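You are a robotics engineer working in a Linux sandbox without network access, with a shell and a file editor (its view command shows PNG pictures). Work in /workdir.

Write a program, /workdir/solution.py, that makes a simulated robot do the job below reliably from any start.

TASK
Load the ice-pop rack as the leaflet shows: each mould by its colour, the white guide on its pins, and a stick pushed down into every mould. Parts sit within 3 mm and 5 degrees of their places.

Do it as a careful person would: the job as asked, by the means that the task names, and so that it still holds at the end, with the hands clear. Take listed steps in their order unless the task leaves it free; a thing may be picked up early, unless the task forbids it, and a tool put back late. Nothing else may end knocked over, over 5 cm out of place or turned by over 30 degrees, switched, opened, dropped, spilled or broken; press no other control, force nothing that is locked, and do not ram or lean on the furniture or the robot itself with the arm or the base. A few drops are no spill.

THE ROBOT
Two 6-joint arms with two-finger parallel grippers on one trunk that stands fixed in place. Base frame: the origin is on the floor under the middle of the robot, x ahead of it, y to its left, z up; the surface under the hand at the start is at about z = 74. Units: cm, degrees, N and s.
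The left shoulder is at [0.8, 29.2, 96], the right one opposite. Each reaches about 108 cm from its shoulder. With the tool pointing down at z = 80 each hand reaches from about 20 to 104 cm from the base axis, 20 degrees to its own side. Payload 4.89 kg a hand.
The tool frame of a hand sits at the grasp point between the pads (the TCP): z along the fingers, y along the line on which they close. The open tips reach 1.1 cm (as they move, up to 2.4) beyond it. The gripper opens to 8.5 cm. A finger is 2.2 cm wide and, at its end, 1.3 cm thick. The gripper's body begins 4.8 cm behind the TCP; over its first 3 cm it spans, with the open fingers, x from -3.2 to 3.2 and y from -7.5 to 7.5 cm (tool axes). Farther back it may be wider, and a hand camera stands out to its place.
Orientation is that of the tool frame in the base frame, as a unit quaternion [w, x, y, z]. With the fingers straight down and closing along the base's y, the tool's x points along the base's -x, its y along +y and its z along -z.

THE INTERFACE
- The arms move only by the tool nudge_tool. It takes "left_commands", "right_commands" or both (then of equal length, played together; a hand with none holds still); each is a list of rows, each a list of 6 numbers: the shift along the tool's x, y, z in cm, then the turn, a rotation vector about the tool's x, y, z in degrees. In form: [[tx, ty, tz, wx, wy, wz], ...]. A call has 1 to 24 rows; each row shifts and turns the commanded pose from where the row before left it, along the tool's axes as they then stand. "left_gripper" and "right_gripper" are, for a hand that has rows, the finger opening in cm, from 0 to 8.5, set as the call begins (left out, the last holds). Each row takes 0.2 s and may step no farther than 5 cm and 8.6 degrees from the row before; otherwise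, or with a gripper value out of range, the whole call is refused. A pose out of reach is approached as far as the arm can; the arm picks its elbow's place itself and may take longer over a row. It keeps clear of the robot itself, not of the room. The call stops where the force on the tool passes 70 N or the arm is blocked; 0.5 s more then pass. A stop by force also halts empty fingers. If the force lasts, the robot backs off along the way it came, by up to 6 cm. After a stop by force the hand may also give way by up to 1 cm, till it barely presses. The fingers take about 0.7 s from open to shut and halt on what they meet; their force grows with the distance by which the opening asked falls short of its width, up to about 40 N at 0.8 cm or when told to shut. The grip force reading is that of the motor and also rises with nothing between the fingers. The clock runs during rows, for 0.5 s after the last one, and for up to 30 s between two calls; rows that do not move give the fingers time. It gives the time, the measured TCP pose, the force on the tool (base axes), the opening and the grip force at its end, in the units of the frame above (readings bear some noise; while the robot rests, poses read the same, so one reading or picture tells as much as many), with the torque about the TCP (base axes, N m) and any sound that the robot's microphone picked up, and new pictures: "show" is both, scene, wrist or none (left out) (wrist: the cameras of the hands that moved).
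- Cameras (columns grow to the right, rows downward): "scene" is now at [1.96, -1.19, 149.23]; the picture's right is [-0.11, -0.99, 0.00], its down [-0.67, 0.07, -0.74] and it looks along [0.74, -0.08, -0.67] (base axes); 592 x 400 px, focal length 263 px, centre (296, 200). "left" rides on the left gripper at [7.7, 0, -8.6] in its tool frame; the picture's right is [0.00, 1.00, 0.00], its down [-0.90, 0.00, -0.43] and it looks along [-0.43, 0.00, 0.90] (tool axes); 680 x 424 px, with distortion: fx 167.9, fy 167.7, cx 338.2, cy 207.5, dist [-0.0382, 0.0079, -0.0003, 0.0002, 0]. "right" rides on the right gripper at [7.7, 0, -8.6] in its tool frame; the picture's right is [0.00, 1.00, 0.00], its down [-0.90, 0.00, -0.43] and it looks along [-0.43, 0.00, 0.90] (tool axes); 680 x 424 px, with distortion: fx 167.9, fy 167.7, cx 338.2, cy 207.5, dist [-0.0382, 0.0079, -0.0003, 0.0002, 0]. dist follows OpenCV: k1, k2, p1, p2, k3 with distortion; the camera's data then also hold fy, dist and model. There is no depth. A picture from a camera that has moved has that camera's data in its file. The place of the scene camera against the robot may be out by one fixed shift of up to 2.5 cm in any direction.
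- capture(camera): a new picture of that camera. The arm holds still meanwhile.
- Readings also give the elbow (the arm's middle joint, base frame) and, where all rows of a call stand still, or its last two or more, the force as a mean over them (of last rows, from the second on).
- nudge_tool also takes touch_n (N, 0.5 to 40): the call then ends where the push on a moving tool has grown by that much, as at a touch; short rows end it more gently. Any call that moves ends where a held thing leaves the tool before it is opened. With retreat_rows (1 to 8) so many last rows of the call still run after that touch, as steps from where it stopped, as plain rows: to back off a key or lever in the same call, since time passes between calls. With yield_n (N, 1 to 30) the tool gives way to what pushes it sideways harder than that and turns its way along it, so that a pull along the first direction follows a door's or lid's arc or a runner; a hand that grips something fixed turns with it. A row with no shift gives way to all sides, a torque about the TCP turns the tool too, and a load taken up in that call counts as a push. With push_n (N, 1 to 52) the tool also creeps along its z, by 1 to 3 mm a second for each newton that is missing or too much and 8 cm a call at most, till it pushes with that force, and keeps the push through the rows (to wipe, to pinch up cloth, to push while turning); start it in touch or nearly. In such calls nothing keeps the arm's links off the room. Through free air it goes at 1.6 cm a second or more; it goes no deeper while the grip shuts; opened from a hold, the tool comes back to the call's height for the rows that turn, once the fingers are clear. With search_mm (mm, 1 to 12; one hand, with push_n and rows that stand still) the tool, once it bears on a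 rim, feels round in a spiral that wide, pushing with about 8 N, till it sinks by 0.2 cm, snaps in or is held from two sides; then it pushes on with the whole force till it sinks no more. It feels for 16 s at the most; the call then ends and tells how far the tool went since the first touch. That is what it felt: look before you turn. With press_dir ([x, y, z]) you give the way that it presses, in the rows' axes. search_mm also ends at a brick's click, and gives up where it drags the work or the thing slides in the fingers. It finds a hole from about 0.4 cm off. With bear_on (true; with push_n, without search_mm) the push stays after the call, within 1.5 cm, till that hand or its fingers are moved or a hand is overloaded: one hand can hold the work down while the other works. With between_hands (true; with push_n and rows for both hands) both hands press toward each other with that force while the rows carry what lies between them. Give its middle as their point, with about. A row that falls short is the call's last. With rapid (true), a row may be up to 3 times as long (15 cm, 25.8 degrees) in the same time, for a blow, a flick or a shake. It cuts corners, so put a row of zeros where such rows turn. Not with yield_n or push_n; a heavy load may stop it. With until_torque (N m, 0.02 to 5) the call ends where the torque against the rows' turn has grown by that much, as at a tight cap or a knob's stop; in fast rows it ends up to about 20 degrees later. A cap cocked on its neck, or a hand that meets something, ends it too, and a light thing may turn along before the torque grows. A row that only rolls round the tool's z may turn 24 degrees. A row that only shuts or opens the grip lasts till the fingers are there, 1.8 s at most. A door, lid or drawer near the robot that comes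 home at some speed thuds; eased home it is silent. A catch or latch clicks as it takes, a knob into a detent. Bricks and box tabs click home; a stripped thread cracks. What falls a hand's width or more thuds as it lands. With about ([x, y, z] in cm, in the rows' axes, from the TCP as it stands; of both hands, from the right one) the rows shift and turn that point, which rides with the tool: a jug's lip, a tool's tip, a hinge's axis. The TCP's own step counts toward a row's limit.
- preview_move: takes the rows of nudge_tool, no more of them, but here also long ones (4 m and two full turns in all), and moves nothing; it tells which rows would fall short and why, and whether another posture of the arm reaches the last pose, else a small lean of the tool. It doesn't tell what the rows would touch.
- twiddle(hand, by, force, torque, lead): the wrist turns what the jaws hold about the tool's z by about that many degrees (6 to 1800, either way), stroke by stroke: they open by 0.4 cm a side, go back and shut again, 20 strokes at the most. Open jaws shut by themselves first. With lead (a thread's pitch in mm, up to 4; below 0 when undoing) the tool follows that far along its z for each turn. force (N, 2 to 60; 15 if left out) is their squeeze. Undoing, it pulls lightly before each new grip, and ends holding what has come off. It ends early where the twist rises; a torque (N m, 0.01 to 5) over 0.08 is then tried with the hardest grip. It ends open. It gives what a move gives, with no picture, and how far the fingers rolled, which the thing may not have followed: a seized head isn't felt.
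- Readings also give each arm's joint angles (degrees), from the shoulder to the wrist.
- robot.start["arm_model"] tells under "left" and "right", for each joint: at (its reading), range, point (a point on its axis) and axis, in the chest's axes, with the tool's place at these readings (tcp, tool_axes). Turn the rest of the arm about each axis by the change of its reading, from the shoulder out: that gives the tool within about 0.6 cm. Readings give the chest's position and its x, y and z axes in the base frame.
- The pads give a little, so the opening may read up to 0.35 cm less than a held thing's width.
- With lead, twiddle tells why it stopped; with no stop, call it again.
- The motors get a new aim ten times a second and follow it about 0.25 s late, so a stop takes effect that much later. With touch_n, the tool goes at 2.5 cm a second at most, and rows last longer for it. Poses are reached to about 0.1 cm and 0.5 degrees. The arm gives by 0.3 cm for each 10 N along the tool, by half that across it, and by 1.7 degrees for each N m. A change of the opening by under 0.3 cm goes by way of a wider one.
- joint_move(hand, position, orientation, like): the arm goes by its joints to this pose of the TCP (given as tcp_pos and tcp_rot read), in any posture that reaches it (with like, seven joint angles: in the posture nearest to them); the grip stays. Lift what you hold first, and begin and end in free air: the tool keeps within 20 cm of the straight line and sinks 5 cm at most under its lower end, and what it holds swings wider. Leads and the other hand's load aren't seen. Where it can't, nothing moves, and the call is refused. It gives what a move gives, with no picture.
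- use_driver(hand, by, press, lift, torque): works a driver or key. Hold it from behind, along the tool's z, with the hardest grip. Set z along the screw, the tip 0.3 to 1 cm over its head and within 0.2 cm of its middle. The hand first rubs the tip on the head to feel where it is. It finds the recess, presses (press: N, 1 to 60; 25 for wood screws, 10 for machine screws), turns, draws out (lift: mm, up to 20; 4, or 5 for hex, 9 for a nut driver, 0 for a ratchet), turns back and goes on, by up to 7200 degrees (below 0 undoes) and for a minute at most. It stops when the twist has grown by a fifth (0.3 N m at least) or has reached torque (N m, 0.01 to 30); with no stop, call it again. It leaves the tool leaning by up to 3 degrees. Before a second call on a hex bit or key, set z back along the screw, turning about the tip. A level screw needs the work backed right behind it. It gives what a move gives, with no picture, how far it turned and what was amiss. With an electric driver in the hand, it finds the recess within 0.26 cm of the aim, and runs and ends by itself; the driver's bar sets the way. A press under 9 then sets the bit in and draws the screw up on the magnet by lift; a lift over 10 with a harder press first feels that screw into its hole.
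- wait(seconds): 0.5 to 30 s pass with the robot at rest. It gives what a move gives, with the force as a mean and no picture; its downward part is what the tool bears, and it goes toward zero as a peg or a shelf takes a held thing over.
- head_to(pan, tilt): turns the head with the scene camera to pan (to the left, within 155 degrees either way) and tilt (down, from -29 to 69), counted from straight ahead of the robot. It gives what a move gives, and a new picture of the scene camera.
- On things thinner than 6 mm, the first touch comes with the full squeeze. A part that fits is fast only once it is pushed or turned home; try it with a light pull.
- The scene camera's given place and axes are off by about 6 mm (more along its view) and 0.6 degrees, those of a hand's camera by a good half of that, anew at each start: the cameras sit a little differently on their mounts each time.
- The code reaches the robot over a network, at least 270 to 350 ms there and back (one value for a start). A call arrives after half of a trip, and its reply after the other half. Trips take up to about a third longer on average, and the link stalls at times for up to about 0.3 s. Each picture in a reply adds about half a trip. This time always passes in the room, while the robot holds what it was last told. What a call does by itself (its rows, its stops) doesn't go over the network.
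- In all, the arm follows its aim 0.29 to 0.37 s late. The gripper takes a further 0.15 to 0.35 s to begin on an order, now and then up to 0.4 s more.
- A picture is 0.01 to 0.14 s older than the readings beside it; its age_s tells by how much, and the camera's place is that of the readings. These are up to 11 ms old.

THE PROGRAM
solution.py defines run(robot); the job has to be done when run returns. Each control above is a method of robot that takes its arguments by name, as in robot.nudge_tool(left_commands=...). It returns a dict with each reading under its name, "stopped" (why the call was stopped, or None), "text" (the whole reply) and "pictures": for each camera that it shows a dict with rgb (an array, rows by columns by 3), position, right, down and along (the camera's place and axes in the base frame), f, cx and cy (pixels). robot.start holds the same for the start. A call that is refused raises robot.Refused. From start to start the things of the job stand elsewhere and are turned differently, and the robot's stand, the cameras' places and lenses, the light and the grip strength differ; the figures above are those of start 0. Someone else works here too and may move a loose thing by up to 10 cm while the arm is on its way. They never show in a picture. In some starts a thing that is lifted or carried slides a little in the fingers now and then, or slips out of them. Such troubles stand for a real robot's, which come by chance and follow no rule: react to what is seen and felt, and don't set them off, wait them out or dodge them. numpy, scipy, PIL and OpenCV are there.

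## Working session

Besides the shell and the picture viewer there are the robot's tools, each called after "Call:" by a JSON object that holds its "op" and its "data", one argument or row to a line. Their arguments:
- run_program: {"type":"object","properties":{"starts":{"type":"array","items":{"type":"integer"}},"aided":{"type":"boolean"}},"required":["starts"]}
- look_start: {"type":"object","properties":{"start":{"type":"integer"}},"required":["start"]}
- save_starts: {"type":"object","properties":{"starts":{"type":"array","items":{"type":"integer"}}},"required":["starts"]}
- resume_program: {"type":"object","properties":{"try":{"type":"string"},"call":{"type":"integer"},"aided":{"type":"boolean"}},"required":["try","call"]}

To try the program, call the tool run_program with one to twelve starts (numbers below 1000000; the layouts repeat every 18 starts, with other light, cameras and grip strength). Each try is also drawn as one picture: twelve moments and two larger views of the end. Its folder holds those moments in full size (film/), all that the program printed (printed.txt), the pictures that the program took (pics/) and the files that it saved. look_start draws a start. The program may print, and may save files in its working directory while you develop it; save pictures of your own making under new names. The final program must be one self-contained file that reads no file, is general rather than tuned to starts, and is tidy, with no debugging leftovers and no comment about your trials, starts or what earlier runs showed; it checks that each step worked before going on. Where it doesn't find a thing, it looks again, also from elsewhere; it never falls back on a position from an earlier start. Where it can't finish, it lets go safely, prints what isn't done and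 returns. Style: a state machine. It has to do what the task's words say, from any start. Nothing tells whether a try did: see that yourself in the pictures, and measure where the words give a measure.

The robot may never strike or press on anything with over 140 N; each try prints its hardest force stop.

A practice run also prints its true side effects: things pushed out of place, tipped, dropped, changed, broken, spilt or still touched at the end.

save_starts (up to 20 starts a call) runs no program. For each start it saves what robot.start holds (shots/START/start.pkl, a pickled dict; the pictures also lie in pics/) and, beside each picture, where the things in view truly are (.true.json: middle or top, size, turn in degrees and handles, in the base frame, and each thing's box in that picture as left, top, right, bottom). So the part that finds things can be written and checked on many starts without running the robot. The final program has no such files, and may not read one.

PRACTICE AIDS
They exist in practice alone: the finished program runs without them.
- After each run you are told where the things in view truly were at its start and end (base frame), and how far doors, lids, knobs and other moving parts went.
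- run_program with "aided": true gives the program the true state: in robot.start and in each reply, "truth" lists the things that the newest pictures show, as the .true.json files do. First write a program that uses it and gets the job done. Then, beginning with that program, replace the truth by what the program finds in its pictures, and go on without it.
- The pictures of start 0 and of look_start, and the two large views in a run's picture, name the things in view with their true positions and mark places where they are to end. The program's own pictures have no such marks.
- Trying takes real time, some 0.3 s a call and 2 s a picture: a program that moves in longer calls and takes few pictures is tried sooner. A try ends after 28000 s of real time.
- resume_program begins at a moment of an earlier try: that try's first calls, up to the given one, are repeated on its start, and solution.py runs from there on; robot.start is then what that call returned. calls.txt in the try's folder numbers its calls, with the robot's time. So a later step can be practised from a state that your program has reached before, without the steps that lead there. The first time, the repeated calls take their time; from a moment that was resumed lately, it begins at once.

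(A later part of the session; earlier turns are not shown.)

```bash
cd /workdir && cat src/00*.py src/10*.py src/20*.py
```

```text
"""Load the ice-pop rack: moulds by colour, the guide on its pins, a stick in every mould.

Lengths are in cm and angles in degrees. A thing's own frame stands in the middle of its
foot, with z up and x along its longer side.
"""
import itertools
import math
from dataclasses import dataclass, field, replace
from enum import Enum

import cv2
import numpy as np
from scipy import fft, ndimage
from scipy.spatial.transform import Rotation

# ---------------------------------------------------------------------------- the parts

TABLE_Z = 74.0
SIZE = {
    "rack": (27.0, 16.0, 6.0),
    "mould": (5.2, 2.4, 9.5),
    "guide": (26.8, 13.2, 0.6),
    "stick": (1.0, 0.2, 11.4),
    "holder": (14.4, 9.0, 4.0),
    "tray": (20.4, 15.8, 3.2),
}
HANDLE = (4.0, 1.2, 2.8)
COLUMNS, ROWS = (-8.25, -2.75, 2.75, 8.25), (-3.4, 3.4)
PLACES = tuple(itertools.product(COLUMNS, ROWS))
PIN_X, PIN_TOP, LABEL_Y = 12.2, 11.8, 7.1
MOULD_SEAT, GUIDE_SEAT, STICK_SEAT = 0.7, 10.2, 4.0
TRAY_FLOOR = 0.5
HOLDER_PLACES, HOLDER_FLOOR = tuple(itertools.product((-5.4, -1.8, 1.8, 5.4), (-2.5, 2.5))), 0.7
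FLAVOURS_BY_HUE = ("hibiscus", "mamey", "pineapple", "lime")
LEAFLET_STEPS = (("lime", "mamey"), ("pineapple", "hibiscus"))

UP = np.array([0.0, 0.0, 1.0])
HANDS = ("left", "right")


# ----------------------------------------------------------------------------- geometry

def unit(v):
    return v / np.maximum(np.linalg.norm(v, axis=-1, keepdims=True), 1e-9)


def wrap(angle, period=360.0):
    return (angle + period / 2) % period - period / 2


def turn(rotvec):
    return cv2.Rodrigues(np.radians(np.asarray(rotvec, float)))[0]


def turn_z(angle):
    return turn([0, 0, angle])


def rotvec_of(matrix):
    return Rotation.from_matrix(matrix).as_rotvec(degrees=True)


class Pose:
    """A rigid placement: position p and axes R."""

    def __init__(self, p=(0, 0, 0), R=None):
        self.p = np.array(p, float)
        self.R = np.eye(3) if R is None else R

    def __matmul__(self, other):
        return Pose(self.p + self.R @ other.p, self.R @ other.R)

    def __call__(self, points):
        return np.asarray(points, float) @ self.R.T + self.p

    def inverse(self):
        return Pose(-self.R.T @ self.p, self.R.T)

    def shifted(self, by):
        return Pose(self.p + by, self.R)

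    def raised(self, by):
        return self.shifted(by * UP)

    def varied(self, x, pivot=(0, 0, 0)):
        """Shifted by x[:3] and turned by x[3:] about pivot, all in the pose's own axes."""
        R = turn(x[3:6])
        return self @ Pose(x[:3] + pivot - R @ pivot, R)

    @property
    def yaw(self):
        return math.degrees(math.atan2(-self.R[0, 1], self.R[1, 1]))

    @property
    def lean(self):
        return math.degrees(math.acos(min(1.0, max(-1.0, self.R[2, 2]))))


def upright(x, y, z, yaw):
    return Pose((x, y, z), turn_z(yaw))


def both_ways(pose):
    return [pose, pose @ upright(0, 0, 0, 180)]


def tool_axes(yaw, tilt):
    """Fingers down, then swung by tilt toward the heading yaw; the camera trails behind."""
    return turn_z(yaw) @ turn([0, -tilt, 0]) @ np.diag([-1.0, 1.0, -1.0])


@dataclass
class Box:
    pose: Pose
    half: np.ndarray

    def lattice(self, count):
        return self.pose(np.array(list(itertools.product(np.linspace(-1, 1, count), repeat=3))) * self.half)

    def balls(self, smallest=0.5):
        """Rows of x, y, z and radius: balls that fill the box."""
        radius = self.half.min()
        spans = [np.linspace(radius - h, h - radius, 1 + math.ceil(1.6 * (h - radius) / max(radius, smallest)))
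                 for h in self.half]
        centres = self.pose(list(itertools.product(*spans)))
        return np.c_[centres, np.full(len(centres), radius)]


def block(pose, size, at=(0, 0, 0)):
    """A box of that size whose foot stands at a point of the pose's frame."""
    half = np.array(size) / 2
    return Box(pose @ Pose(at + half * UP), half)


class Boxes:
    """Many boxes, for tests against many points at once."""

    def __init__(self, boxes):
        self.axes = np.array([b.pose.R for b in boxes]).reshape(-1, 3, 3)
        self.centres = np.array([b.pose.p for b in boxes]).reshape(-1, 1, 3)
        self.halves = np.array([b.half for b in boxes]).reshape(-1, 1, 3)

    def distance(self, points):
        over = np.abs((points - self.centres) @ self.axes) - self.halves
        outside = np.sqrt((np.maximum(over, 0) ** 2).sum(2))
        return (outside + np.minimum(over.max(2), 0)).min(0, initial=np.inf)

    def hide(self, eye, points):
        """Which points are hidden from the eye by one of the boxes."""
        start = (eye - self.centres) @ self.axes
        way = (points - eye) @ self.axes
        way = np.where(np.abs(way) < 1e-9, 1e-9, way)
        a, b = (-self.halves - start) / way, (self.halves - start) / way
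        enter, leave = np.minimum(a, b).max(2), np.maximum(a, b).min(2)
        return ((enter < leave) & (enter < 1 - 0.35 / np.linalg.norm(way, axis=2)) & (leave > 0)).any(0)


@dataclass(eq=False)
class Thing:
    """A part: local is its pose in its carrier, or in the room; None while that isn't known."""
    kind: str
    local: Pose = None
    carrier: "Thing" = None
    flavour: str = ""

    @property
    def name(self):
        return f"{self.flavour} {self.kind}".strip()

    @property
    def pose(self):
        return self.carrier.pose @ self.local if self.carrier and self.root.local else self.root.local

    @property
    def root(self):
        return self.carrier.root if self.carrier else self

    def put(self, pose, carrier=None):
        self.local, self.carrier = carrier.pose.inverse() @ pose if carrier else pose, carrier

    def boxes(self, pose=None):
        pose = pose or self.pose
        boxes = [block(pose, SIZE[self.kind])]
        if self.kind == "guide":
            boxes.append(block(pose, HANDLE, (0, 0, SIZE["guide"][2])))
        if self.kind == "rack":
            for x in (-PIN_X, PIN_X):
                boxes.append(block(pose, (1.4, 1.4, GUIDE_SEAT), (x, 0, 0)))
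                boxes.append(block(pose, (0.7, 0.7, PIN_TOP), (x, 0, 0)))
        return boxes


# ------------------------------------------------------------------------ hands and arms

CAMERA_AT = np.array([7.7, 0.0, -8.6])
FULL_OPENING = 8.5


def finger_reach(opening):
    """How far the tips stand beyond the tool's origin; they swing on links 5.7 cm long."""
    return min(2.4, math.sqrt(5.7 ** 2 - (opening / 2 - 0.5) ** 2) - 3.2)


def hand_boxes(opening, palm=4.8):
    """The gripper's fingers, links and body in the tool frame."""
    inner, tip = opening / 2, finger_reach(opening)
    knuckle_y, knuckle_z = min(2.95 + 1.22 * inner, 7.0), -0.1 - 0.49 * inner

    def bar(a, b, width, thickness):
        a, b = np.r_[0, a], np.r_[0, b]
        along = unit(b - a)
        axes = np.array([[1, 0, 0], np.cross(along, [1, 0, 0]), along]).T
        return Box(Pose((a + b) / 2, axes), np.array([width, thickness, np.linalg.norm(b - a)]) / 2)

    boxes = [bar((0, -palm), (0, -14), 6.4, 7.5)]
    for s in (-1, 1):
        boxes += [
            bar((s * (inner + 0.67), tip), (s * (inner + 0.67), tip - 4.0), 2.2, 1.34),
            bar((s * (inner + 0.4), tip - 4.5), (s * knuckle_y, knuckle_z - 2.0), 2.2, 1.5),
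            bar((s * knuckle_y, knuckle_z), (s * knuckle_y, knuckle_z - 3.3), 1.8, 1.7),
            bar((s * (inner + 0.75), tip - 3.9), (s * 1.3, -7.7), 3.9, 1.3),
            bar((s * (4.6 + 0.5 * inner), tip - 4.4), (s * (5.7 + 0.2 * inner), -8.5), 2.8, 1.8),
        ]
    return boxes


def hand_balls(opening, cache={}):
    key = round(opening, 1)
    if key not in cache:
        tip = finger_reach(key)
        corners = [(x, s * (key / 2 + y), tip, 0) for x in (-1.1, 1.1) for y in (0, 1.3) for s in (-1, 1)]
        camera = [(8.1, 0, -9.6, 2.8), (5.5, 0, -12.0, 2.5)]
        cache[key] = np.vstack([b.balls() for b in hand_boxes(key)] + [corners, camera])
    return cache[key]


class Arm:
    """Closed-form kinematics of one arm, with the elbow up and the wrist outward."""

    def __init__(self, hand, start):
        model = start["arm_model"][hand]
        point, axis = np.array(model["point"]), unit(np.array(model["axis"], float))
        wrist = point[5] + axis[5] * ((point[6] - point[5]) @ axis[5])
        self.mirror = np.array([1.0, -1.0 if hand == "left" else 1.0, 1.0])
        self.base = point[0] + np.array(start["chest position"])
        self.upper = np.linalg.norm(np.cross(point[3] - point[1], axis[1]))
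        self.fore = np.linalg.norm(np.cross(point[4] - point[3], axis[1]))
        self.offset = abs((wrist - point[0]) @ axis[1])
        self.knuckle = abs((wrist - point[4]) @ axis[5])
        self.tool = abs((np.array(model["tcp"]) - wrist) @ axis[6])
        self.ranges = np.array(model["range"])[[0, 1, 3, 4, 5, 6]]

    def solve(self, pose, least_bend=13.0):
        """The joint angles and balls that cover the links, or None where out of reach."""
        x, z = pose.R[:, 0] * self.mirror, pose.R[:, 2] * self.mirror
        wrist = (pose.p - self.base) * self.mirror - self.tool * z
        radius = math.hypot(wrist[0], wrist[1])
        if radius < self.offset + 5:
            return None
        swing = math.atan2(wrist[1], wrist[0]) - math.asin(self.offset / radius)
        c, s = math.cos(swing), math.sin(swing)
        out, side = np.array([c, s, 0]), np.array([-s, c, 0])
        forward, rise = -z[2], z @ out
        link = (forward * out + rise * UP) / max(math.hypot(forward, rise), 1e-6)
        end = wrist - self.knuckle * link - self.offset * side
        r, h = end @ out, end[2]
        cosine = (r * r + h * h - self.upper ** 2 - self.fore ** 2) / (2 * self.upper * self.fore)
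        if not -1 < cosine < math.cos(math.radians(least_bend)):
            return None
        bend = math.acos(cosine)
        lift = math.atan2(r, h) - math.atan2(self.fore * math.sin(bend), self.upper + self.fore * cosine)
        pitch = lift + bend + math.atan2(rise, forward)
        roll = math.atan2(-np.linalg.det([link, x, z]), -link @ x)
        angles = np.degrees([swing, lift, bend, pitch, math.acos(np.clip(z @ side, -1, 1)), roll])
        if (angles < self.ranges[:, 0] + 3).any() or (angles > self.ranges[:, 1] - 3).any():
            return None
        elbow = self.upper * (math.sin(lift) * out + math.cos(lift) * UP)
        joint = end + self.offset * side
        centres = np.array([wrist + 10 * z, wrist + 5 * z, wrist, wrist - 2 * z, wrist - 5 * link,
                            joint, joint - 2 * link, end + 9 * side, end + 4.5 * side, end, end - 1.3 * side]
                           + [end + (elbow - end) * k / 8 for k in range(1, 9)])
        radii = np.r_[np.full(11, 4.3), np.linspace(4.3, 6.3, 8)]
        return angles, np.c_[centres * self.mirror + self.base, radii]
cat: 'src/00*.py': No such file or directory
```

```bash
cd /workdir && cat src/30*.py src/32*.py src/34*.py src/35*.py
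```

```text
# ------------------------------------------------------------------------------ pictures

class Camera:
    """A hand camera's lens, and the error of its mount: a shift and a turn in its own axes."""

    def __init__(self, picture):
        self.size = picture["rgb"].shape[1::-1]
        self.focal = np.array([picture["f"], picture.get("fy", picture["f"])])
        self.centre = np.array([picture["cx"], picture["cy"]]) - 0.5
        self.dist = np.array(picture.get("dist", np.zeros(5)), float)
        self.error = np.zeros(6)
        self._blind = {}

    def pixels(self, local):
        depth = np.maximum(local[..., 2], np.hypot(local[..., 0], local[..., 1]) / 3 + 1e-6)
        x, y = local[..., 0] / depth, local[..., 1] / depth
        r, (k1, k2, p1, p2, k3) = x * x + y * y, self.dist
        gain = 1 + r * (k1 + r * (k2 + r * k3))
        bent = np.stack([x * gain + 2 * p1 * x * y + p2 * (r + 2 * x * x),
                         y * gain + 2 * p2 * x * y + p1 * (r + 2 * y * y)], -1)
        return bent * self.focal + self.centre

    def blind(self, opening, mount):
        """The pixels that the gripper or the picture's border takes."""
        key = round(opening, 1)
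        if key not in self._blind:
            mask = np.zeros(self.size[::-1], np.uint8)
            for box in hand_boxes(key, palm=6.1):
                local = mount.inverse()(box.lattice(7))
                local = local[local[:, 2] > np.hypot(local[:, 0], local[:, 1]) / 3]
                if len(local):
                    cv2.fillConvexPoly(mask, cv2.convexHull(self.pixels(local).round().astype(np.int32)), 1)
            mask[[0, -1]] = mask[:, [0, -1]] = 1
            self._blind[key] = cv2.dilate(mask, np.ones((5, 5), np.uint8))
        return self._blind[key]


class View:
    """One picture of a hand camera, with the hand's pose as it was taken."""

    def __init__(self, picture, camera, tool, opening):
        axes = np.array([picture["right"], picture["down"], picture["along"]]).T
        self.nominal = Pose(picture["position"], Rotation.from_matrix(axes).as_matrix())
        self.camera, self.tool = camera, tool
        self.rgb = np.asarray(picture["rgb"], np.uint8)
        self.blind = camera.blind(opening, tool.inverse() @ self.nominal)

    @property
    def eye(self):
        return self.nominal.varied(self.camera.error)

    def project(self, points):
        return self.camera.pixels(self.eye.inverse()(points))

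    def clear(self, pixels):
        return remap(self.blind, pixels, cv2.INTER_NEAREST) == 0

    def colours(self, pixels):
        return remap(self.rgb, pixels, cv2.INTER_CUBIC).astype(np.float32)

    def sees(self, points, boxes=None):
        seen = self.clear(self.project(points))
        return seen if boxes is None else seen & ~boxes.hide(self.eye.p, points)

    def sharpness(self, points):
        """Pixels to the cm at points of a level plane, in the poorer direction."""
        way = points - self.eye.p
        return self.camera.focal[0] * np.abs(way[..., 2]) / (way ** 2).sum(-1)


def remap(image, pixels, mode):
    grid = pixels.astype(np.float32).reshape(-1, pixels.shape[-2], 2)
    values = cv2.remap(image, grid[..., 0], grid[..., 1], mode, borderMode=cv2.BORDER_REPLICATE)
    return values.reshape(pixels.shape[:-1] + image.shape[2:])


class Grid:
    """Cells of a level plane; the first index runs along x, the second along y."""

    def __init__(self, low, high, cell):
        self.low, self.cell = np.array(low, float), cell
        self.xs, self.ys = (np.arange(a, b, cell) for a, b in zip(low, high))

    def points(self, z):
        x, y = np.meshgrid(self.xs, self.ys, indexing="ij")
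        return np.stack([x, y, np.full(x.shape, z)], -1)

    def read(self, values, points):
        index = (points[..., 1::-1] - self.low[::-1]) / self.cell
        return remap(values, index, cv2.INTER_LINEAR)

# ---------------------------------------------------------------------------------- edges

ANY, COLOUR, DARK_INSIDE, BROWN_INSIDE, VIVID_INSIDE, WHITE_INSIDE, WHITE_OUTSIDE, WHITE_LINE, DARK_LINE = range(9)


@dataclass
class Edges:
    """Points on a thing's edges, with the edge's direction, its outward side and its look.

    A point shows while the cosine of its outward side to the eye's bearing is within facing.
    """
    points: np.ndarray
    along: np.ndarray
    outward: np.ndarray
    looks: np.ndarray
    facing: np.ndarray

    def __add__(self, other):
        return Edges(*(np.concatenate(pair) for pair in zip(vars(self).values(), vars(other).values())))

    def at(self, pose):
        return replace(self, points=pose(self.points), along=self.along @ pose.R.T, outward=self.outward @ pose.R.T)

    def only(self, least, most):
        """These edges as part of an outline, which depends on where it is seen from."""
        return replace(self, facing=np.tile([least, most], (len(self.points), 1)))


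def level_edges(points, outward, centres, z, look):
    points = np.array([[x + a, y + b, z] for x, y in centres for a, b in points])
    outward = unit(np.tile(np.c_[outward, np.zeros(len(outward))], (len(centres), 1)))
    return Edges(points, np.cross(outward, UP), outward, np.full(len(points), look), None).only(-2, 2)


def oblong(size, z, look, counts, centres=((0, 0),), span=0.8):
    """The straight sides of rectangles; counts are the points on a long and on a short side."""
    points, outward = [], []
    for axis, side in itertools.product((0, 1), (-1, 1)):
        for t in np.linspace(-span, span, counts[axis]) if counts[axis] > 1 else [0] * counts[axis]:
            points.append(np.roll([t, side], axis) * np.array(size[:2]) / 2)
            outward.append(np.roll([0, side], axis))
    return level_edges(points, outward, centres, z, look)


def oval(size, z, look, count, centres=((0, 0),), power=2):
    """Ellipses or, with a higher power, their squarer kin; the points are evenly spread."""
    angles, half = np.linspace(0, 2 * np.pi, 400), np.array(size[:2]) / 2
    circle = np.c_[np.cos(angles), np.sin(angles)]
    curve = circle / (np.abs(circle) ** power).sum(1, keepdims=True) ** (1 / power)
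    way = np.r_[0, np.linalg.norm(np.diff(curve * half, axis=0), axis=1).cumsum()]
    curve = curve[np.searchsorted(way, np.arange(count) * way[-1] / count)]
    return level_edges(curve * half, np.sign(curve) * np.abs(curve) ** (power - 1) / half, centres, z, look)


def block_outline(size, look):
    """The outline of a block, as seen from above."""
    return (oblong(size, size[2], look, (22, 14), span=0.92).only(-1, -0.02)
            + oblong(size, 0, look, (22, 14), span=0.92).only(0.02, 1))


MOUNT_SPREAD = (0.25, 0.25, 0.45, 0.4, 0.4, 0.4)
LABELS = tuple(itertools.product(COLUMNS, (-LABEL_Y, LABEL_Y)))
TOP = {"rack": 5.97, "mould": 9.5, "guide": 0.6, "holder": 2.5, "tray": 2.5}
BLOCKS = ("holder", "tray")
SOCKET = (1.55, 0.75)
RIM = oval((5.07, 2.27), TOP["mould"], WHITE_LINE, 32, power=4)
RIM_CLOSE_UP = (oval((4.86, 2.06), 9.52, WHITE_OUTSIDE, 48, power=4)
                + oval(SIZE["mould"], 9.1, WHITE_INSIDE, 48, power=4).only(0.5, 1)
                + oblong(SOCKET, 9.33, DARK_INSIDE, (0, 4), span=0.5))
EDGES = {
    "rack": (oblong((2.42, 5.07), TOP["rack"], ANY, (2, 4), PLACES, 0.6)
             + oblong((4.4, 1.58), TOP["rack"], COLOUR, (4, 1), LABELS, 0.7)
             + oblong(SIZE["rack"], TOP["rack"], ANY, (0, 10), span=0.9)),
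    "mould": RIM + oblong(SOCKET, 9.33, DARK_INSIDE, (3, 2), span=0.5),
    "guide": (oblong(SIZE["guide"], TOP["guide"], WHITE_INSIDE, (24, 14), span=0.92)
              + oblong((0, 1.2), 0.35, DARK_INSIDE, (1, 0), PLACES) + oblong((0, 1.2), 0.35, DARK_LINE, (0, 2), PLACES, 0.4)),
    "holder": block_outline(SIZE["holder"], BROWN_INSIDE),
    "tray": block_outline(SIZE["tray"], COLOUR),
}
CLOSE_EDGES = {**EDGES, "mould": RIM_CLOSE_UP}
HELD_EDGES = {**EDGES, "mould": RIM_CLOSE_UP + oval((4.12, 1.7), 0, VIVID_INSIDE, 72, power=4).only(0.5, 1)}


@dataclass
class Sighting:
    """Where a view shows points of a thing's edges, as lines through pixels."""
    view: View
    points: np.ndarray
    pixels: np.ndarray
    normals: np.ndarray
    sought: int

    def linearise(self, pose):
        """The misses in pixels, and their slopes by the thing's pose and by the camera's."""
        relative = self.view.eye.inverse() @ pose
        local = relative(self.points)
        probes = self.view.camera.pixels(local + 0.01 * np.eye(4, 3, -1)[:, None])
        misses = ((probes - self.pixels) * self.normals).sum(2)
        by_local = (misses[1:] - misses[0]).T / 0.01
        by_point = by_local @ relative.R
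        return (misses[0], np.c_[by_point, np.radians(np.cross(self.points, by_point))],
                -np.c_[by_local, np.radians(np.cross(local, by_local))])


def edge_responses(profiles):
    """For colour profiles across edges, with four samples to a pixel: how much each look fits."""
    slope = 4 * ndimage.gaussian_filter1d(profiles, 2.5, axis=1, order=1)
    whiteness = profiles[..., 1:].min(2)
    whitening = 6 * ndimage.gaussian_filter1d(whiteness, 2.5, axis=1, order=1)
    return np.stack([
        np.linalg.norm(slope, axis=2),
        np.linalg.norm(slope - slope.mean(2, keepdims=True), axis=2),
        slope.sum(2) / 1.7,
        (slope / (profiles + 20)) @ (-130, 150, 0),
        -500 * ndimage.gaussian_filter1d(np.ptp(profiles, axis=2) / (profiles.max(2) + 30), 2.5, axis=1, order=1),
        -whitening,
        whitening,
        -40 * ndimage.gaussian_filter1d(whiteness, 3.5, axis=1, order=2),
        40 * ndimage.gaussian_filter1d(profiles.mean(2), 4.5, axis=1, order=2),
    ])


def sight(view, edges, pose, reach, boxes=None):
    """Seek each edge that should be in view, up to reach (cm) from where the pose has it."""
    placed = edges.at(pose)
    pixels = view.project(placed.points)
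    along = unit(view.project(placed.points + 0.01 * placed.along) - pixels)
    normals = along[:, ::-1] * [-1, 1]
    scale = ((view.project(placed.points + 0.01 * placed.outward) - pixels) * normals).sum(1) / 0.01
    normals *= np.where(scale < 0, -1, 1)[:, None]
    limits = np.clip(reach * np.abs(scale), 1.2, 12)
    offsets = np.arange(-4 * math.ceil(limits.max() + 2), 4 * math.ceil(limits.max() + 2) + 1) / 4
    lines = pixels[:, None] + offsets[:, None] * normals[:, None]
    profiles = sum(view.colours(lines + side * along[:, None]) for side in (-0.8, 0, 0.8)) / 3
    index = np.arange(len(pixels))
    response = edge_responses(profiles)[edges.looks, index]
    before, here, after = response[:, :-2], response[:, 1:-1], response[:, 2:]
    nearness = np.abs(offsets[1:-1]) / limits[:, None]
    peaks = (here >= before) & (here > after) & (nearness <= 1) & view.clear(lines)[:, 1:-1]
    merit = np.where(peaks, here * (1 - 0.4 * nearness ** 2), 0)
    best = merit.argmax(1)
    a, b, c = before[index, best], here[index, best], after[index, best]
    found = offsets[best + 1] + (a - c) / np.minimum(a - 2 * b + c, -1e-6) / 8
    facing = (unit((pose.inverse()(view.eye.p) - edges.points) * [1, 1, 0]) * edges.outward).sum(1)
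    sought = (view.sees(placed.points, boxes) & (np.abs(scale) > 2.0)
              & (facing >= edges.facing[:, 0]) & (facing <= edges.facing[:, 1]))
    good = sought & (merit[index, best] > 5)
    return Sighting(view, edges.points[good], (pixels + found[:, None] * normals)[good], normals[good], sought.sum())


@dataclass
class Fit:
    """A pose to be fitted to edges. It may leave its start by about spread, about the pivot."""
    edges: Edges
    start: Pose
    spread: tuple
    boxes: Boxes = None
    pivot: np.ndarray = field(default_factory=lambda: np.zeros(3))
    change: np.ndarray = field(default_factory=lambda: np.zeros(6))
    sought: int = 0
    support: float = 0.0

    @property
    def pose(self):
        return self.start.varied(self.change, self.pivot)

    def slopes(self, by_pose):
        return np.c_[by_pose[:, :3], by_pose[:, 3:] - np.radians(np.cross(self.pivot, by_pose[:, :3]))]


def adjust(fits, views, reach, cameras=(), rounds=5):
    """Fit poses, and the mounts of the given cameras, to the edges that the views show."""
    unknowns = [fit.change for fit in fits] + [camera.error for camera in cameras]
    spread = np.concatenate([fit.spread for fit in fits] + [MOUNT_SPREAD] * len(cameras))
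    stiffness = 1 / np.maximum(spread, 1e-4) ** 2
    for width in np.geomspace(reach, 0.12, rounds):
        sightings = [(k, sight(view, fit.edges, fit.pose, width, fit.boxes))
                     for k, fit in enumerate(fits) for view in views]
        for _ in range(3):
            matrix, pull = np.diag(stiffness), stiffness * np.concatenate(unknowns)
            for k, sighting in sightings:
                misses, by_pose, by_camera = sighting.linearise(fits[k].pose)
                slopes, index = fits[k].slopes(by_pose), 6 * k + np.arange(6)
                if sighting.view.camera in cameras:
                    slopes = np.c_[slopes, by_camera]
                    index = np.r_[index, 6 * (len(fits) + cameras.index(sighting.view.camera)) + np.arange(6)]
                weighted = slopes.T * 2 / (1 + (misses / (0.25 + 2 * width)) ** 2)
                matrix[np.ix_(index, index)] += weighted @ slopes
                pull[index] += weighted @ misses
            for unknown, step in zip(unknowns, np.linalg.solve(matrix, pull).reshape(-1, 6)):
                unknown -= step
    for k, fit in enumerate(fits):
        own = [sighting for index, sighting in sightings if index == k]
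        fit.sought = sum(sighting.sought for sighting in own)
        fit.support = sum((np.abs(s.linearise(fit.pose)[0]) < 0.9).sum() for s in own) / max(fit.sought, 1)


# ------------------------------------------------------------------------- finding things

def hsv(colours):
    """Hue in degrees from -180 to 180, saturation and value."""
    values = cv2.cvtColor(np.float32(colours).reshape(-1, 1, 3) / 255, cv2.COLOR_RGB2HSV).reshape(colours.shape)
    return wrap(values[..., 0]), values[..., 1], values[..., 2]


def tint(kind, image):
    """A measure that is greater by 1 or more inside the top of such a thing than round it."""
    if kind == "mould":
        return -np.log(image.sum(2) + 40) / 0.35
    hue, saturation, value = hsv(image)
    if kind == "holder":
        return 1.0 * ((hue > 6) & (hue < 28) & (saturation > 0.45) & (value < 0.75))
    if kind == "tray":
        return 1.0 * ((hue < -120) & (saturation > 0.25))
    return 2.5 * ((saturation < 0.25) & (value > 0.4))


def edge_field(image):
    """The image's edges as doubled directions, of length 1 at the most."""
    slope = (cv2.Sobel(image, -1, 0, 1) + 1j * cv2.Sobel(image, -1, 1, 0)) / 8
    return ndimage.gaussian_filter((slope ** 2).sum(2) / ((np.abs(slope) ** 2).sum(2) + 6.0 ** 2), 0.7)


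def stencil(grid, points, values):
    """The transform of values that are spread at points round the origin, for correlating."""
    image = np.zeros((len(grid.xs), len(grid.ys)), np.complex64)
    np.add.at(image, tuple(np.round(points[:, :2] / grid.cell).astype(int).T), values)
    return np.conj(fft.fft2(image)) / len(points)


def scan(kind, views, grid, foot):
    """How well the top of that kind of thing fits the views, for each yaw and cell."""
    points, size = grid.points(foot + TOP[kind]), np.array(SIZE[kind][:2])
    layers = []
    for view in views:
        pixels = view.project(points)
        image, clear = cv2.GaussianBlur(view.colours(pixels), (0, 0), 0.7), view.clear(pixels)
        seen = cv2.blur(clear.astype(np.float32), (round(size[1] / grid.cell),) * 2)
        layers.append((fft.fft2(np.complex64(edge_field(image) * clear)), fft.fft2(np.float32(tint(kind, image))),
                       np.float32(np.minimum(view.sharpness(points), 7)) * seen ** 2))
    if kind == "mould":
        edges, yaws = RIM, np.arange(0, 180, 15)
        rings = [oval(ring, 0, ANY, 24) for ring in ((0.9, 0.2), (3.4, 1.6))]
    else:
        edges, yaws = EDGES[kind], np.arange(0, 180, 6 if kind in BLOCKS else 3)
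        rings = [oblong(ring, 0, ANY, (30, 20)) for ring in (size - 1.5, size + 4)]
    slack = np.ones((2 * round(0.5 / grid.cell) + 1,) * 2, np.uint8)
    scores = np.zeros((len(yaws),) + points.shape[:2], np.float32)
    for k, yaw in enumerate(yaws):
        placed, inner, outer = (e.at(upright(0, 0, 0, yaw)) for e in [edges] + rings)
        outline = stencil(grid, placed.points, (placed.outward @ [1, 1j, 0]) ** 2)
        contrast = stencil(grid, inner.points, 1) - stencil(grid, outer.points, 1)
        for lines, tints, weight in layers:
            score = np.clip(fft.ifft2(tints * contrast).real, 0, 1)
            if kind not in BLOCKS:
                score *= np.maximum(fft.ifft2(lines * outline).real, 0)
            scores[k] += weight * (0.8 * cv2.dilate(score, slack) + 0.2 * score)
    return yaws, scores / (sum(layer[2] for layer in layers) + 2)


def candidates(kind, views, middle, radius, foot, count):
    """The likeliest poses of that kind of thing near a point, with their scores, best first."""
    cell = 0.2 if kind == "mould" else 1 / 3
    half = [cell * fft.next_fast_len(round(2 * (r + SIZE[kind][0] / 2) / cell)) / 2 for r in radius]
    grid = Grid(np.subtract(middle[:2], half), np.add(middle[:2], half) - cell / 2, cell)
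    yaws, scores = scan(kind, views, grid, foot)
    best = scores.max(0) * (np.abs(grid.xs - middle[0]) <= radius[0])[:, None] * (np.abs(grid.ys - middle[1]) <= radius[1])
    found = []
    while len(found) < count and best.max() > 0.1:
        i, j = np.unravel_index(best.argmax(), best.shape)
        found.append((float(best[i, j]), upright(grid.xs[i], grid.ys[j], foot, yaws[scores[:, i, j].argmax()])))
        best[np.hypot(grid.xs[:, None] - grid.xs[i], grid.ys - grid.ys[j]) < 2.4] = 0
    return found

# ----------------------------------------------------------------------------- the table

def wood_mask(colours, chosen):
    """Which of the chosen colours are the table's wood."""
    hue, saturation, value = hsv(colours)
    wood = (chosen & (hue > 26) & (hue < np.where(value > 0.97, 62, 50)) & (saturation > 0.25) & (saturation < 0.7)
            & (value > np.where(saturation > 0.42, 0.25, 0.5)))
    return wood & (saturation > 0.7 * np.median(saturation[wood])) if wood.any() else wood


class Table:
    """A map of the table's top: its edges, the wall at its right and the things of other jobs."""

    def __init__(self, views, things):
        self.grid = grid = Grid((36, -90), (130, 64), 0.5)
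        points = grid.points(TABLE_Z)
        known = Boxes([Box(b.pose, b.half + 0.5) for thing in things for b in thing.boxes()])
        pictured, seen, wood = np.zeros((3,) + points.shape[:2], int)
        for view in views:
            pixels = view.project(points)
            clear = view.clear(pixels) & (view.sharpness(points) > 1.0)
            pictured += clear
            clear[clear] = ~known.hide(view.eye.p, points[clear])
            seen += clear
            wood += wood_mask(view.colours(pixels), clear)
        bare = wood > seen / 3
        top = np.zeros(bare.shape, np.uint8)
        wide = np.argwhere(ndimage.binary_opening(bare, np.ones((7, 7))))
        cv2.fillConvexPoly(top, cv2.convexHull(np.int32(wide[:, ::-1])), 1)
        rows = top.sum(1) > top.sum(1).max() / 2
        self.wall = np.median(grid.ys[top[rows].argmax(1)]) - 1.2
        strange = ~bare & (top.cumsum(0) > 3) & (grid.ys > self.wall + 4) & ((seen > 0) | (pictured == 0))
        strange = ndimage.binary_opening(strange, np.ones((4, 4)))
        strange[-1] = True
        self._from_strangers = np.float32(ndimage.distance_transform_edt(~strange) * grid.cell)
        self._from_edges = np.float32(ndimage.distance_transform_edt(top) * grid.cell)

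    def from_strangers(self, points):
        return self.grid.read(self._from_strangers, points)

    def from_edges(self, points):
        return self.grid.read(self._from_edges, points)

# -------------------------------------------------------------------------------- sticks

def tip_offset(view, pose, pad_axis):
    """How far the tip of a held stick shows from where its pose has it, across the line of sight.

    The tip has to stand against the bare white of the guide. None where it doesn't show.
    """
    width, step = np.abs(pad_axis) @ SIZE["stick"], 0.04
    radius = (sum(SIZE["stick"][:2]) - width) / 2
    sight_line = unit(pose(radius * UP) - view.eye.p)
    side = pose.R @ pad_axis
    side = unit(side - sight_line * (side @ sight_line))
    up = np.cross(sight_line, side)
    up *= np.sign(up @ pose.R[:, 2])
    ups, sides = np.arange(-2.0, 2.4, step), np.arange(-1.6, 1.6 + step / 2, step)
    pixels = view.project(pose(radius * UP) + (ups[:, None, None] - radius) * up + sides[:, None] * side)
    darkness = -np.log(view.colours(pixels)[..., 2] + 20)
    band, flank = max(3, round(width / step)), round((width / 2 + 0.25) / step)
    middle, beside = (ndimage.uniform_filter1d(darkness, size, axis=1) for size in (band, 4))
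    ridge = middle - np.maximum(np.roll(beside, flank, 1), np.roll(beside, -flank, 1))
    total = np.cumsum(ridge * view.clear(pixels), 0)
    body, first, before, beyond = ((np.roll(total, -n, 0) - total) / n for n in (22, 8, -8, -12))
    score = (np.minimum(body, body - beyond) + (first - before) / 2) * (np.abs(ups) < 1.45)[:, None] * (np.abs(sides) < 0.5)
    i, j = np.unravel_index(score.argmax(), score.shape)
    return (ups[i] + step / 2) * up + sides[j] * side if score[i, j] > 0.15 else None
```

```bash
cd /workdir && cat src/36*.py src/40*.py
```

```text
# ----------------------------------------------------------------------------- the world

WORK_MIDDLE, WORK_RADIUS = (82.0, -10.0), (34.0, 56.0)
SURE = 0.6                # the share of a thing's edges that has to be found
LEAST_SOUGHT = 16         # a view with fewer edge points of a thing tells nothing of it


def mean_hue(views, points, boxes):
    """The hue at some points; washed-out pictures count for little."""
    total = np.zeros(3)
    for view in views:
        colours = view.colours(view.project(points))
        chroma = colours - colours.min(1, keepdims=True)
        weight = view.sees(points, boxes) * view.sharpness(points) * np.where(colours.max(1) < 250, 1, 0.05)
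        total += (weight * hsv(colours)[1] ** 2) @ chroma
    return float(hsv(255 * unit(total)[None])[0][0])


class World:
    """Where the things are, kept up to date from pictures."""

    def __init__(self):
        self.rack, self.guide, self.holder, self.tray = (Thing(k) for k in ("rack", "guide", "holder", "tray"))
        self.moulds = []
        self.sticks = [Thing("stick", upright(x, y, HOLDER_FLOOR, 90), self.holder) for x, y in HOLDER_PLACES]
        self.table = None
        self.missing = {}
        self.columns, self.hues = {}, {}

    def things(self, without=()):
        return [thing for thing in [self.rack, self.guide, self.holder, self.tray] + self.moulds + self.sticks
                if thing.root.local is not None and thing not in without]

    def boxes(self, without=(), extra=()):
        return Boxes([box for thing in self.things(without) for box in thing.boxes()] + list(extra))

    def fit_of(self, thing, pose, slack, extra=(), rise=0.0, models=EDGES):
        """A fit of a thing that stands on the table or in the tray."""
        edges = models["guide"].at(self.guide.local) if thing is self.guide.carrier else models[thing.kind]
        riders = [other for other in [self.guide] + self.moulds + self.sticks if other.carrier is thing]
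        extra = list(extra) + [box for rider in riders for box in rider.boxes(pose @ rider.local)]
        return Fit(edges, pose, (slack, slack, rise, 0, 0, 10 * slack), self.boxes([thing] + riders, extra))

    def confirm(self, thing, pose, views, extra=()):
        """The pose refined and the share of its edges that the views show, each view by itself."""
        fits = [self.fit_of(thing, pose, 2.0, extra, rise=0.4) for _ in views]
        for fit, view in zip(fits, views):
            adjust([fit], [view], 2.0 if thing.kind in BLOCKS else 0.8)
        fits = [fit for fit in fits if fit.sought >= LEAST_SOUGHT]
        if not fits:
            return pose, 0.0
        best = max(fits, key=lambda fit: fit.support ** 2 * fit.sought)
        found = best.pose.raised(pose.p[2] - best.pose.p[2])
        return found, np.average([fit.support for fit in fits], weights=[fit.sought ** 2 for fit in fits])

    def find(self, thing, views, middle=WORK_MIDDLE, radius=WORK_RADIUS, extra=()):
        """Look for a thing round a point; True where it was found."""
        others = [other.pose.p for other in self.things([thing]) if other.kind == thing.kind]
        foot = TABLE_Z + (TRAY_FLOOR / 2 if thing.kind == "mould" else 0)
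        for _, pose in candidates(thing.kind, views, middle, radius, foot, 4 + len(others)):
            if all(np.linalg.norm(pose.p - p) > 2 for p in others):
                pose, support = self.confirm(thing, pose, views, extra)
                if support > SURE and self._has_flavour(thing, pose, views):
                    thing.put(min(both_ways(pose), key=lambda way: abs(wrap(way.yaw - (thing.pose or pose).yaw))))
                    return True
        return False

    def _has_flavour(self, thing, pose, views):
        if not thing.flavour:
            return True
        hue = self._hue_of(thing, pose, views)
        return min(self.hues, key=lambda flavour: abs(self.hues[flavour] - hue)) == thing.flavour

    def _hue_of(self, mould, pose, views):
        return mean_hue(views, pose(oval((3.6, 1.5), TOP["mould"], ANY, 16).points), self.boxes([mould]))

    def find_missing(self, views):
        """Look all over for what hasn't been found yet; True where nothing is missing."""
        for thing in (self.rack, self.guide, self.holder):
            if thing.pose is None:
                self.find(thing, views)
        if len(self.moulds) < len(PLACES):
            for _, pose in candidates("mould", views, WORK_MIDDLE, WORK_RADIUS, TABLE_Z + TRAY_FLOOR / 2, 14):
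                if len(self.moulds) < len(PLACES) and all(np.linalg.norm(pose.p - m.pose.p) > 2 for m in self.moulds):
                    pose, support = self.confirm(Thing("mould"), pose, views)
                    self.moulds += [Thing("mould", pose)] if support > SURE else []
        if self.tray.pose is None:
            self.find(self.tray, views)
        return len(self.moulds) == len(PLACES) and all(t.pose is not None for t in (self.rack, self.guide, self.holder))

    def calibrate(self, views, cameras):
        """Fit the cameras' mounts and all things together; forget what that doesn't bear out."""
        things = [thing for thing in self.things() if thing.carrier is None]
        for reach in (1.0, 0.7):
            fits = [self.fit_of(t, t.pose, 1.0, rise=0.3 * (t.kind == "mould")) for t in things]
            adjust(fits, views, reach, cameras)
            for thing, fit in zip(things, fits):
                thing.put(fit.pose)
        for thing, fit in zip(things, fits):
            thing.put(fit.pose if fit.support > 0.45 else None)
        self.moulds = [mould for mould in self.moulds if mould.pose is not None]

    def read_colours(self, views):
        """Tell the moulds' and the labels' flavours by the order of their hues."""
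        hues = {mould: self._hue_of(mould, mould.pose, views) for mould in self.moulds}
        for rank, mould in enumerate(sorted(hues, key=hues.get)):
            mould.flavour = FLAVOURS_BY_HUE[rank // len(ROWS)]
        self.hues = {f: np.mean([hues[m] for m in hues if m.flavour == f]) for f in FLAVOURS_BY_HUE}
        labels = {x: self.rack.pose(oblong((3.6, 1.1), TOP["rack"], ANY, (6, 2), [(x, -LABEL_Y), (x, LABEL_Y)]).points)
                  for x in COLUMNS}
        boxes = self.boxes([self.rack])
        self.columns = dict(zip(FLAVOURS_BY_HUE, sorted(COLUMNS, key=lambda x: mean_hue(views, labels[x], boxes))))

    def forget(self, thing):
        self.missing[thing] = thing.pose
        thing.put(None)

    def track(self, thing, view):
        """Refit a thing, or what carries it; None where the view can't tell, else whether it is there."""
        thing = thing.root
        fit = self.fit_of(thing, thing.pose, 0.5, models=CLOSE_EDGES)
        adjust([fit], [view], 0.6)
        if fit.sought < max(LEAST_SOUGHT, len(fit.edges.points) / 4):
            return None
        there = fit.support > 0.5 and self._has_flavour(thing, fit.pose, [view])
        if there:
            thing.put(fit.pose)
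        return there

    def track_held(self, thing, view, grasp):
        """Refit a mould or the guide between the pads, where it may slide and swing."""
        across = np.abs(grasp.tool.R[:, 1]) > 0.7
        spread, pivot = np.r_[np.where(across, 0.1, 0.5), np.where(across, 4.0, 0.7)], grasp.grip * UP

        def best(pose, shifts, turns):
            fits = [Fit(HELD_EDGES[thing.kind], pose.varied(np.r_[shift, angles], pivot), spread, pivot=pivot)
                    for shift in shifts for angles in turns]
            for each in fits:
                adjust([each], [view], 0.3, rounds=3)
            return max(fits, key=lambda each: each.support * each.sought ** 0.3)

        still = [np.zeros(3)]
        slides = [a * np.cross(across, UP) - b * UP for a in np.linspace(-0.8, 0.8, 5) for b in np.linspace(-0.8, 2.4, 9)]
        swings = [a * across for a in range(-21, 22, 3)] + [a * UP for a in range(-8, 9, 2)]
        fit = other = best(thing.pose, still, still)
        for shifts, turns in ((slides, still), (still, swings), (slides, still)):
            if other.support < 0.88:
                other = best(thing.pose if other.support < 0.4 else other.pose, shifts, turns)
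                fit = other if other.support > fit.support + 0.06 else fit
        if fit.support > 0.55:
            thing.put(fit.pose, thing.carrier)
        return fit.support > 0.55

    def stands(self, thing, view):
        """Whether a thing that was just put down is upright in its place; None where the view can't tell."""
        if thing.kind == "stick":
            return None
        fit = Fit(CLOSE_EDGES[thing.kind], thing.pose, (0.5, 0.5, 0.5, 2, 2, 3), self.boxes([thing]))
        adjust([fit], [view], 0.6)
        if fit.sought < LEAST_SOUGHT:
            return None
        return fit.support > 0.5 and np.abs(fit.change[:3]).max() < 0.7

    # ---- the job

    def seats(self, thing, carrier):
        """The free places for a thing in the rack or the holder, the farthest first."""
        if thing is self.guide:
            return [Thing("seat", upright(0, 0, GUIDE_SEAT, 0), carrier)]
        height, kin = (MOULD_SEAT, self.moulds) if thing.kind == "mould" else (STICK_SEAT, self.sticks)
        places, height = (HOLDER_PLACES, HOLDER_FLOOR) if carrier is self.holder else (PLACES, height)
        taken = [other.local.p for other in kin if other.carrier is carrier]
        seats = [Thing("seat", upright(x, y, height, 90), carrier) for x, y in places
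                 if all(np.linalg.norm(p[:2] - (x, y)) > 2 for p in taken)
                 and (thing.kind == "stick" or x == self.columns[thing.flavour])]
        return sorted(seats, key=lambda seat: (-seat.local.p[1] * carrier.pose.R[0, 1], seat.pose.p[1]))

    def steps_left(self):
        """The leaflet's steps, each with the things that aren't in the rack yet."""
        steps = [[m for m in self.moulds if m.flavour in step] for step in LEAFLET_STEPS] + [[self.guide], self.sticks]
        steps = [[thing for thing in step if thing.carrier is not self.rack] for step in steps]
        return [step for step in steps if step]

# ------------------------------------------------------------------------------ planning

LOOK_HEIGHT = 19.0        # the least of an empty hand that looks round
STRANGER_HEIGHT = 19.0    # assumed for whatever stands on the table and is not of this job
RELAY_COST = 4.0          # of setting a thing down on the way, to take it anew


@dataclass
class Handling:
    """How a kind of thing is held and put in; heights are of its foot above the table."""
    grip: float           # the point between the pads, above the thing's foot
    back: float           # the tool's origin behind that point
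    play: float           # the open fingers' room
    sideways: float       # the cost of closing along the longer side
    look: float           # the hand's height over its grip for the last look
    carry: float
    entry: float          # where it meets the rack, the pins or the guide if it is off
    touch: float          # N
    weight: float         # N


HANDLING = {
    "mould": Handling(grip=9.1, back=0.5, play=1.3, sideways=4, look=6.0, carry=13.4, entry=6.0, touch=4.0, weight=1.0),
    "guide": Handling(grip=2.4, back=1.1, play=2.0, sideways=-3, look=7.0, carry=13.4, entry=PIN_TOP, touch=5.0, weight=2.0),
    "stick": Handling(grip=10.4, back=1.6, play=1.3, sideways=5, look=5.5, carry=16.8, entry=10.6, touch=3.0, weight=0.0),
}


@dataclass
class Grasp:
    """A hold on a thing: tool is the tool's pose in the thing's frame, once the fingers have
    turned the thing by twist."""
    hand: str
    tool: Pose
    width: float
    opening: float
    cost: float
    twist: float = 0.0

    def on(self, pose):
        return pose @ upright(0, 0, 0, self.twist) @ self.tool


@dataclass
class Transfer:
    """A thing's way to its seat or, where final is False, to a spot on the table."""
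    thing: Thing
    grasp: Grasp
    goal: Pose
    cost: float
    final: bool = True


def grasps_of(kind):
    """Every way to hold a thing with the pads flat on two of its sides."""
    size, how = HANDLE if kind == "guide" else SIZE[kind], HANDLING[kind]
    twists = (0, -7, 7) if kind == "guide" else (0,)
    for hand, yaw, tilt, twist in itertools.product(HANDS, (0, 90, 180, 270), range(-55, 56, 5), twists):
        lengthwise = yaw % 180 != 0
        width, axes = size[0] if lengthwise else size[1], tool_axes(yaw, tilt)
        cost = (tilt / 20) ** 2 + 0.03 * abs(tilt) + 0.04 * max(0, -tilt) + abs(twist) / 4
        cost += lengthwise * how.sideways - min(how.sideways, 0)
        yield Grasp(hand, Pose(how.grip * UP - how.back * axes[:, 2], axes), width, width + how.play, cost, twist)


class Space:
    """The room as the arms have to know it."""

    def __init__(self, arms, table, boxes):
        self.arms, self.table, self.boxes = arms, table, boxes

    def gaps(self, balls):
        """The least distances of the balls from known things, the wall and strange things."""
        centres, radii = balls[:, :3], balls[:, 3]
        heights = centres[:, 2] - radii - TABLE_Z
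        low = heights < STRANGER_HEIGHT + 3
        known = wall = strange = np.inf
        if low.any():
            known = min((self.boxes.distance(centres[low]) - radii[low]).min(), heights.min())
        if self.table:
            wall = (centres[:, 1] - radii).min() - self.table.wall
        if self.table and low.any():
            beside = self.table.from_strangers(centres[low]) - radii[low]
            strange = np.maximum(beside, heights[low] - STRANGER_HEIGHT).min()
        return known, wall, strange

    def check(self, hand, pose, opening, least=0.1):
        """The cost of a hand's pose and its joint angles; the cost is infinite where it can't be."""
        solution = self.arms[hand].solve(pose)
        if solution is None:
            return np.inf, None
        angles, links = solution
        balls = hand_balls(opening)
        known, wall, strange = self.gaps(np.c_[pose(balls[:, :3]), balls[:, 3]])
        arm_known, arm_wall, arm_strange = self.gaps(links)
        known, wall, strange = min(known, arm_known - 0.3), min(wall, arm_wall), min(strange, arm_strange)
        if known < least or wall < 0.5:
            return np.inf, angles
        cost = 3 * max(0, 0.7 - known) + 2 * max(0, 2.0 - wall) + 2 * max(0, 1.5 - strange)
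        return cost + max(0, 26 - angles[2]) / 5 + max(0, abs(angles[5]) - 150) / 20, angles

    def visit_cost(self, grasp, tool, rise):
        """The cost of coming straight down by rise to the tool's pose."""
        if self.arms[grasp.hand].solve(tool.raised(rise)) is None:
            return np.inf
        cost, low = self.check(grasp.hand, tool, grasp.opening)
        if not np.isfinite(cost):
            return cost
        cost = max(cost, self.check(grasp.hand, tool, grasp.width)[0])
        extra, high = self.check(grasp.hand, tool.raised(rise), grasp.opening)
        return np.inf if abs(high[5] - low[5]) > 90 else cost + extra / 2

    def picks(self, kind, pose, limit=np.inf):
        """The grasps that can take a thing from its pose, with their costs, the cheapest first."""
        rise = TABLE_Z + HANDLING[kind].carry - pose.p[2]
        picks = [(g.cost + self.visit_cost(g, g.on(pose), rise), g) for g in grasps_of(kind) if g.cost < limit]
        return sorted((pick for pick in picks if pick[0] < limit), key=lambda pick: pick[0])

    def best_transfer(self, thing, picks, goals, limit=np.inf):
        """The cheapest of the picks that can also set the thing down at a goal, best the first."""
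        best = None
        for (cost, grasp), (rank, goal) in itertools.product(picks, enumerate(goals)):
            rise = TABLE_Z + HANDLING[thing.kind].carry - goal.p[2]
            for way in both_ways(goal) if cost + 1.5 * rank < limit else ():
                total = cost + 1.5 * rank + abs(wrap((way @ grasp.tool).yaw)) / 180
                total += self.visit_cost(grasp, way @ grasp.tool, rise)
                if total < limit:
                    best, limit = Transfer(thing, grasp, way, total), total
        return best

    def free_spots(self, kind, near, count):
        """Places on the bare table with room for a thing, well apart, the nearest first."""
        points = Grid((50, -60), (106, 40), 2.0).points(TABLE_Z).reshape(-1, 3)
        spots, yaw = [], 0 if kind == "mould" else 90
        outline = oblong(SIZE[kind], 1, ANY, (9, 5), span=1).at(upright(0, 0, 0, yaw)).points
        for point in points[np.argsort(np.linalg.norm(points - near, axis=1))]:
            rim = np.vstack([outline + point, point + UP])
            if (len(spots) < count and all(np.linalg.norm(point - spot.p) > 5 for spot in spots)
                    and self.table.from_edges(rim).min() > 2.5 and self.table.from_strangers(rim).min() > 3
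                    and self.boxes.distance(rim).min() > 2.0):
                spots.append(upright(*point, yaw))
        return spots

    def best_relay(self, thing, picks, later, goals, limit):
        """The first leg of the cheapest way over a spot on the table; later is the space of the second."""
        best = None
        for spot in self.free_spots(thing.kind, np.array([75, -10, TABLE_Z]), 24):
            first = self.best_transfer(thing, picks, [spot], limit - RELAY_COST)
            left = limit - RELAY_COST - first.cost if first else 0
            second = later.best_transfer(thing, later.picks(thing.kind, spot, left), goals, left)
            if second:
                limit = first.cost + second.cost + RELAY_COST
                best = replace(first, cost=limit, final=False)
        return best

    def vantage(self, target, hands=HANDS, yaw=0, distance=22):
        """The hand and pose from which a hand camera sees the target best, or None."""
        best, lowest = None, np.inf
        for hand, swing, tilt, slant, extra in itertools.product(
                hands, (0, -20, 20, -40, 40), (0, 15, 30, 45), (5, -10, 22), (0, 6, 14)):
            cost = abs(swing) / 15 + tilt / 15 + abs(slant - 5) / 15 + extra / 4
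            axes = tool_axes(yaw + swing, tilt)
            pose = Pose(target - axes @ (CAMERA_AT + (distance + extra) * turn([0, -slant, 0])[:, 2]), axes)
            if cost < lowest and pose.p[2] > TABLE_Z + LOOK_HEIGHT:
                cost += self.check(hand, pose, FULL_OPENING, least=1.5)[0]
                if cost < lowest:
                    best, lowest = (hand, pose), cost
        return best

    def route(self, hand, start, end, balls):
        """Poses that lead the hand, with its balls, from start to end through free air, or None."""
        base = self.arms[hand].base
        routes = [[start, end]]
        for inward, lift in ((0, 4), (8, 0), (0, 8), (8, 5), (18, 3), (28, 8)):
            shift = [lift * UP + inward * unit((base - p.p) * [1, 1, 0]) for p in (start, end)]
            away = np.array([0, inward / 2 if hand == "right" else 0, 0])
            routes.append([start, start.shifted(shift[0] + away), end.shifted(shift[1] + away), end])
        best, lowest = None, np.inf
        for rank, corners in enumerate(routes):
            for rounds in (0, -1, 1):
                poses = []
                for k, (a, b) in enumerate(zip(corners, corners[1:])):
                    poses += glide(a, b, rounds=rounds if k == len(corners) // 2 - 1 else 0)
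                cost = rank + self._route_cost(hand, [start] + poses, balls)
                if cost < lowest:
                    best, lowest = poses, cost
                if np.isfinite(cost):
                    break
            if lowest <= rank + 1:
                break
        return best

    def _route_cost(self, hand, poses, balls):
        poses = poses[:1] + [p for a, b in zip(poses, poses[1:]) for p in (between(a, b, 0.5), b)]
        solutions = [self.arms[hand].solve(p, least_bend=9) for p in poses]
        if any(s is None for s in solutions[1:]):
            return np.inf
        if np.abs(np.diff([s[0][5] for s in solutions if s is not None])).max(initial=0) > 90:
            return np.inf
        gaps = np.array([self.gaps(np.vstack([np.c_[p(balls[:, :3]), balls[:, 3]], s[1]]))
                         for p, s in zip(poses, solutions) if s is not None])
        allowed = np.minimum(np.minimum(gaps[0], gaps[-1]) - 0.2, (0.9, 1.5, 1.5))
        short = np.maximum(allowed - gaps.min(0), 0)
        return np.inf if short[:2].any() else 3 * short[2]


def between(start, end, share, rounds=0):
    """A pose on the way. The turn is split into one about the vertical and the rest, so that
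    an upright load stays upright."""
    swing = wrap(end.yaw - start.yaw) + 360 * rounds
    rest = rotvec_of((turn_z(swing) @ start.R).T @ end.R)
    return Pose(start.p + share * (end.p - start.p), turn_z(share * swing) @ start.R @ turn(share * rest))


def glide(start, end, step=4.6, rounds=0):
    """Poses, one for each row, from start to end with a soft start and stop."""
    angle = 100 * np.linalg.norm(rotvec_of(start.R.T @ between(start, end, 0.01, rounds).R))
    work = max(np.linalg.norm(end.p - start.p) / step, angle / 7.4)
    weights = np.ones(math.ceil(work + 1) if work > 0.5 else 1)
    weights[[0, -1]] = 0.5
    return [between(start, end, share, rounds) for share in np.cumsum(weights) / weights.sum()]


class Planner:
    """Chooses what to move next, and how."""

    def __init__(self, world, arms):
        self.world, self.arms = world, arms

    def space(self, without=(), extra=()):
        return Space(self.arms, self.world.table, self.world.boxes(without, extra))

    def next_transfer(self, things):
        """The best way on for one of the things, or None."""
        best = None
        for thing in things:
            space, limit = self.space([thing]), best.cost if best else np.inf
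            best = space.best_transfer(thing, space.picks(thing.kind, thing.pose, limit),
                                       self.world.seats(thing), limit) or best
            if best and best.cost < 1:
                break
        for thing in things:
            if thing.kind != "stick" and (best is None or best.cost > RELAY_COST + 2):
                space = self.space([thing])
                best = space.best_relay(thing, space.picks(thing.kind, thing.pose), space,
                                        self.world.seats(thing), best.cost if best else np.inf) or best
        return best

    def early_transfer(self):
        """Where the loaded rack would bar the arm from the guide, a move of it to a better spot."""
        world, guide = self.world, self.world.guide
        loaded = [block(world.rack.pose @ upright(x, y, MOULD_SEAT, 90), SIZE["mould"]) for x, y in PLACES]
        later, now = self.space([guide] + world.moulds, loaded), self.space([guide])
        if later.picks("guide", guide.pose):
            return None
        return now.best_relay(guide, now.picks("guide", guide.pose), later, world.seats(guide), np.inf)
```

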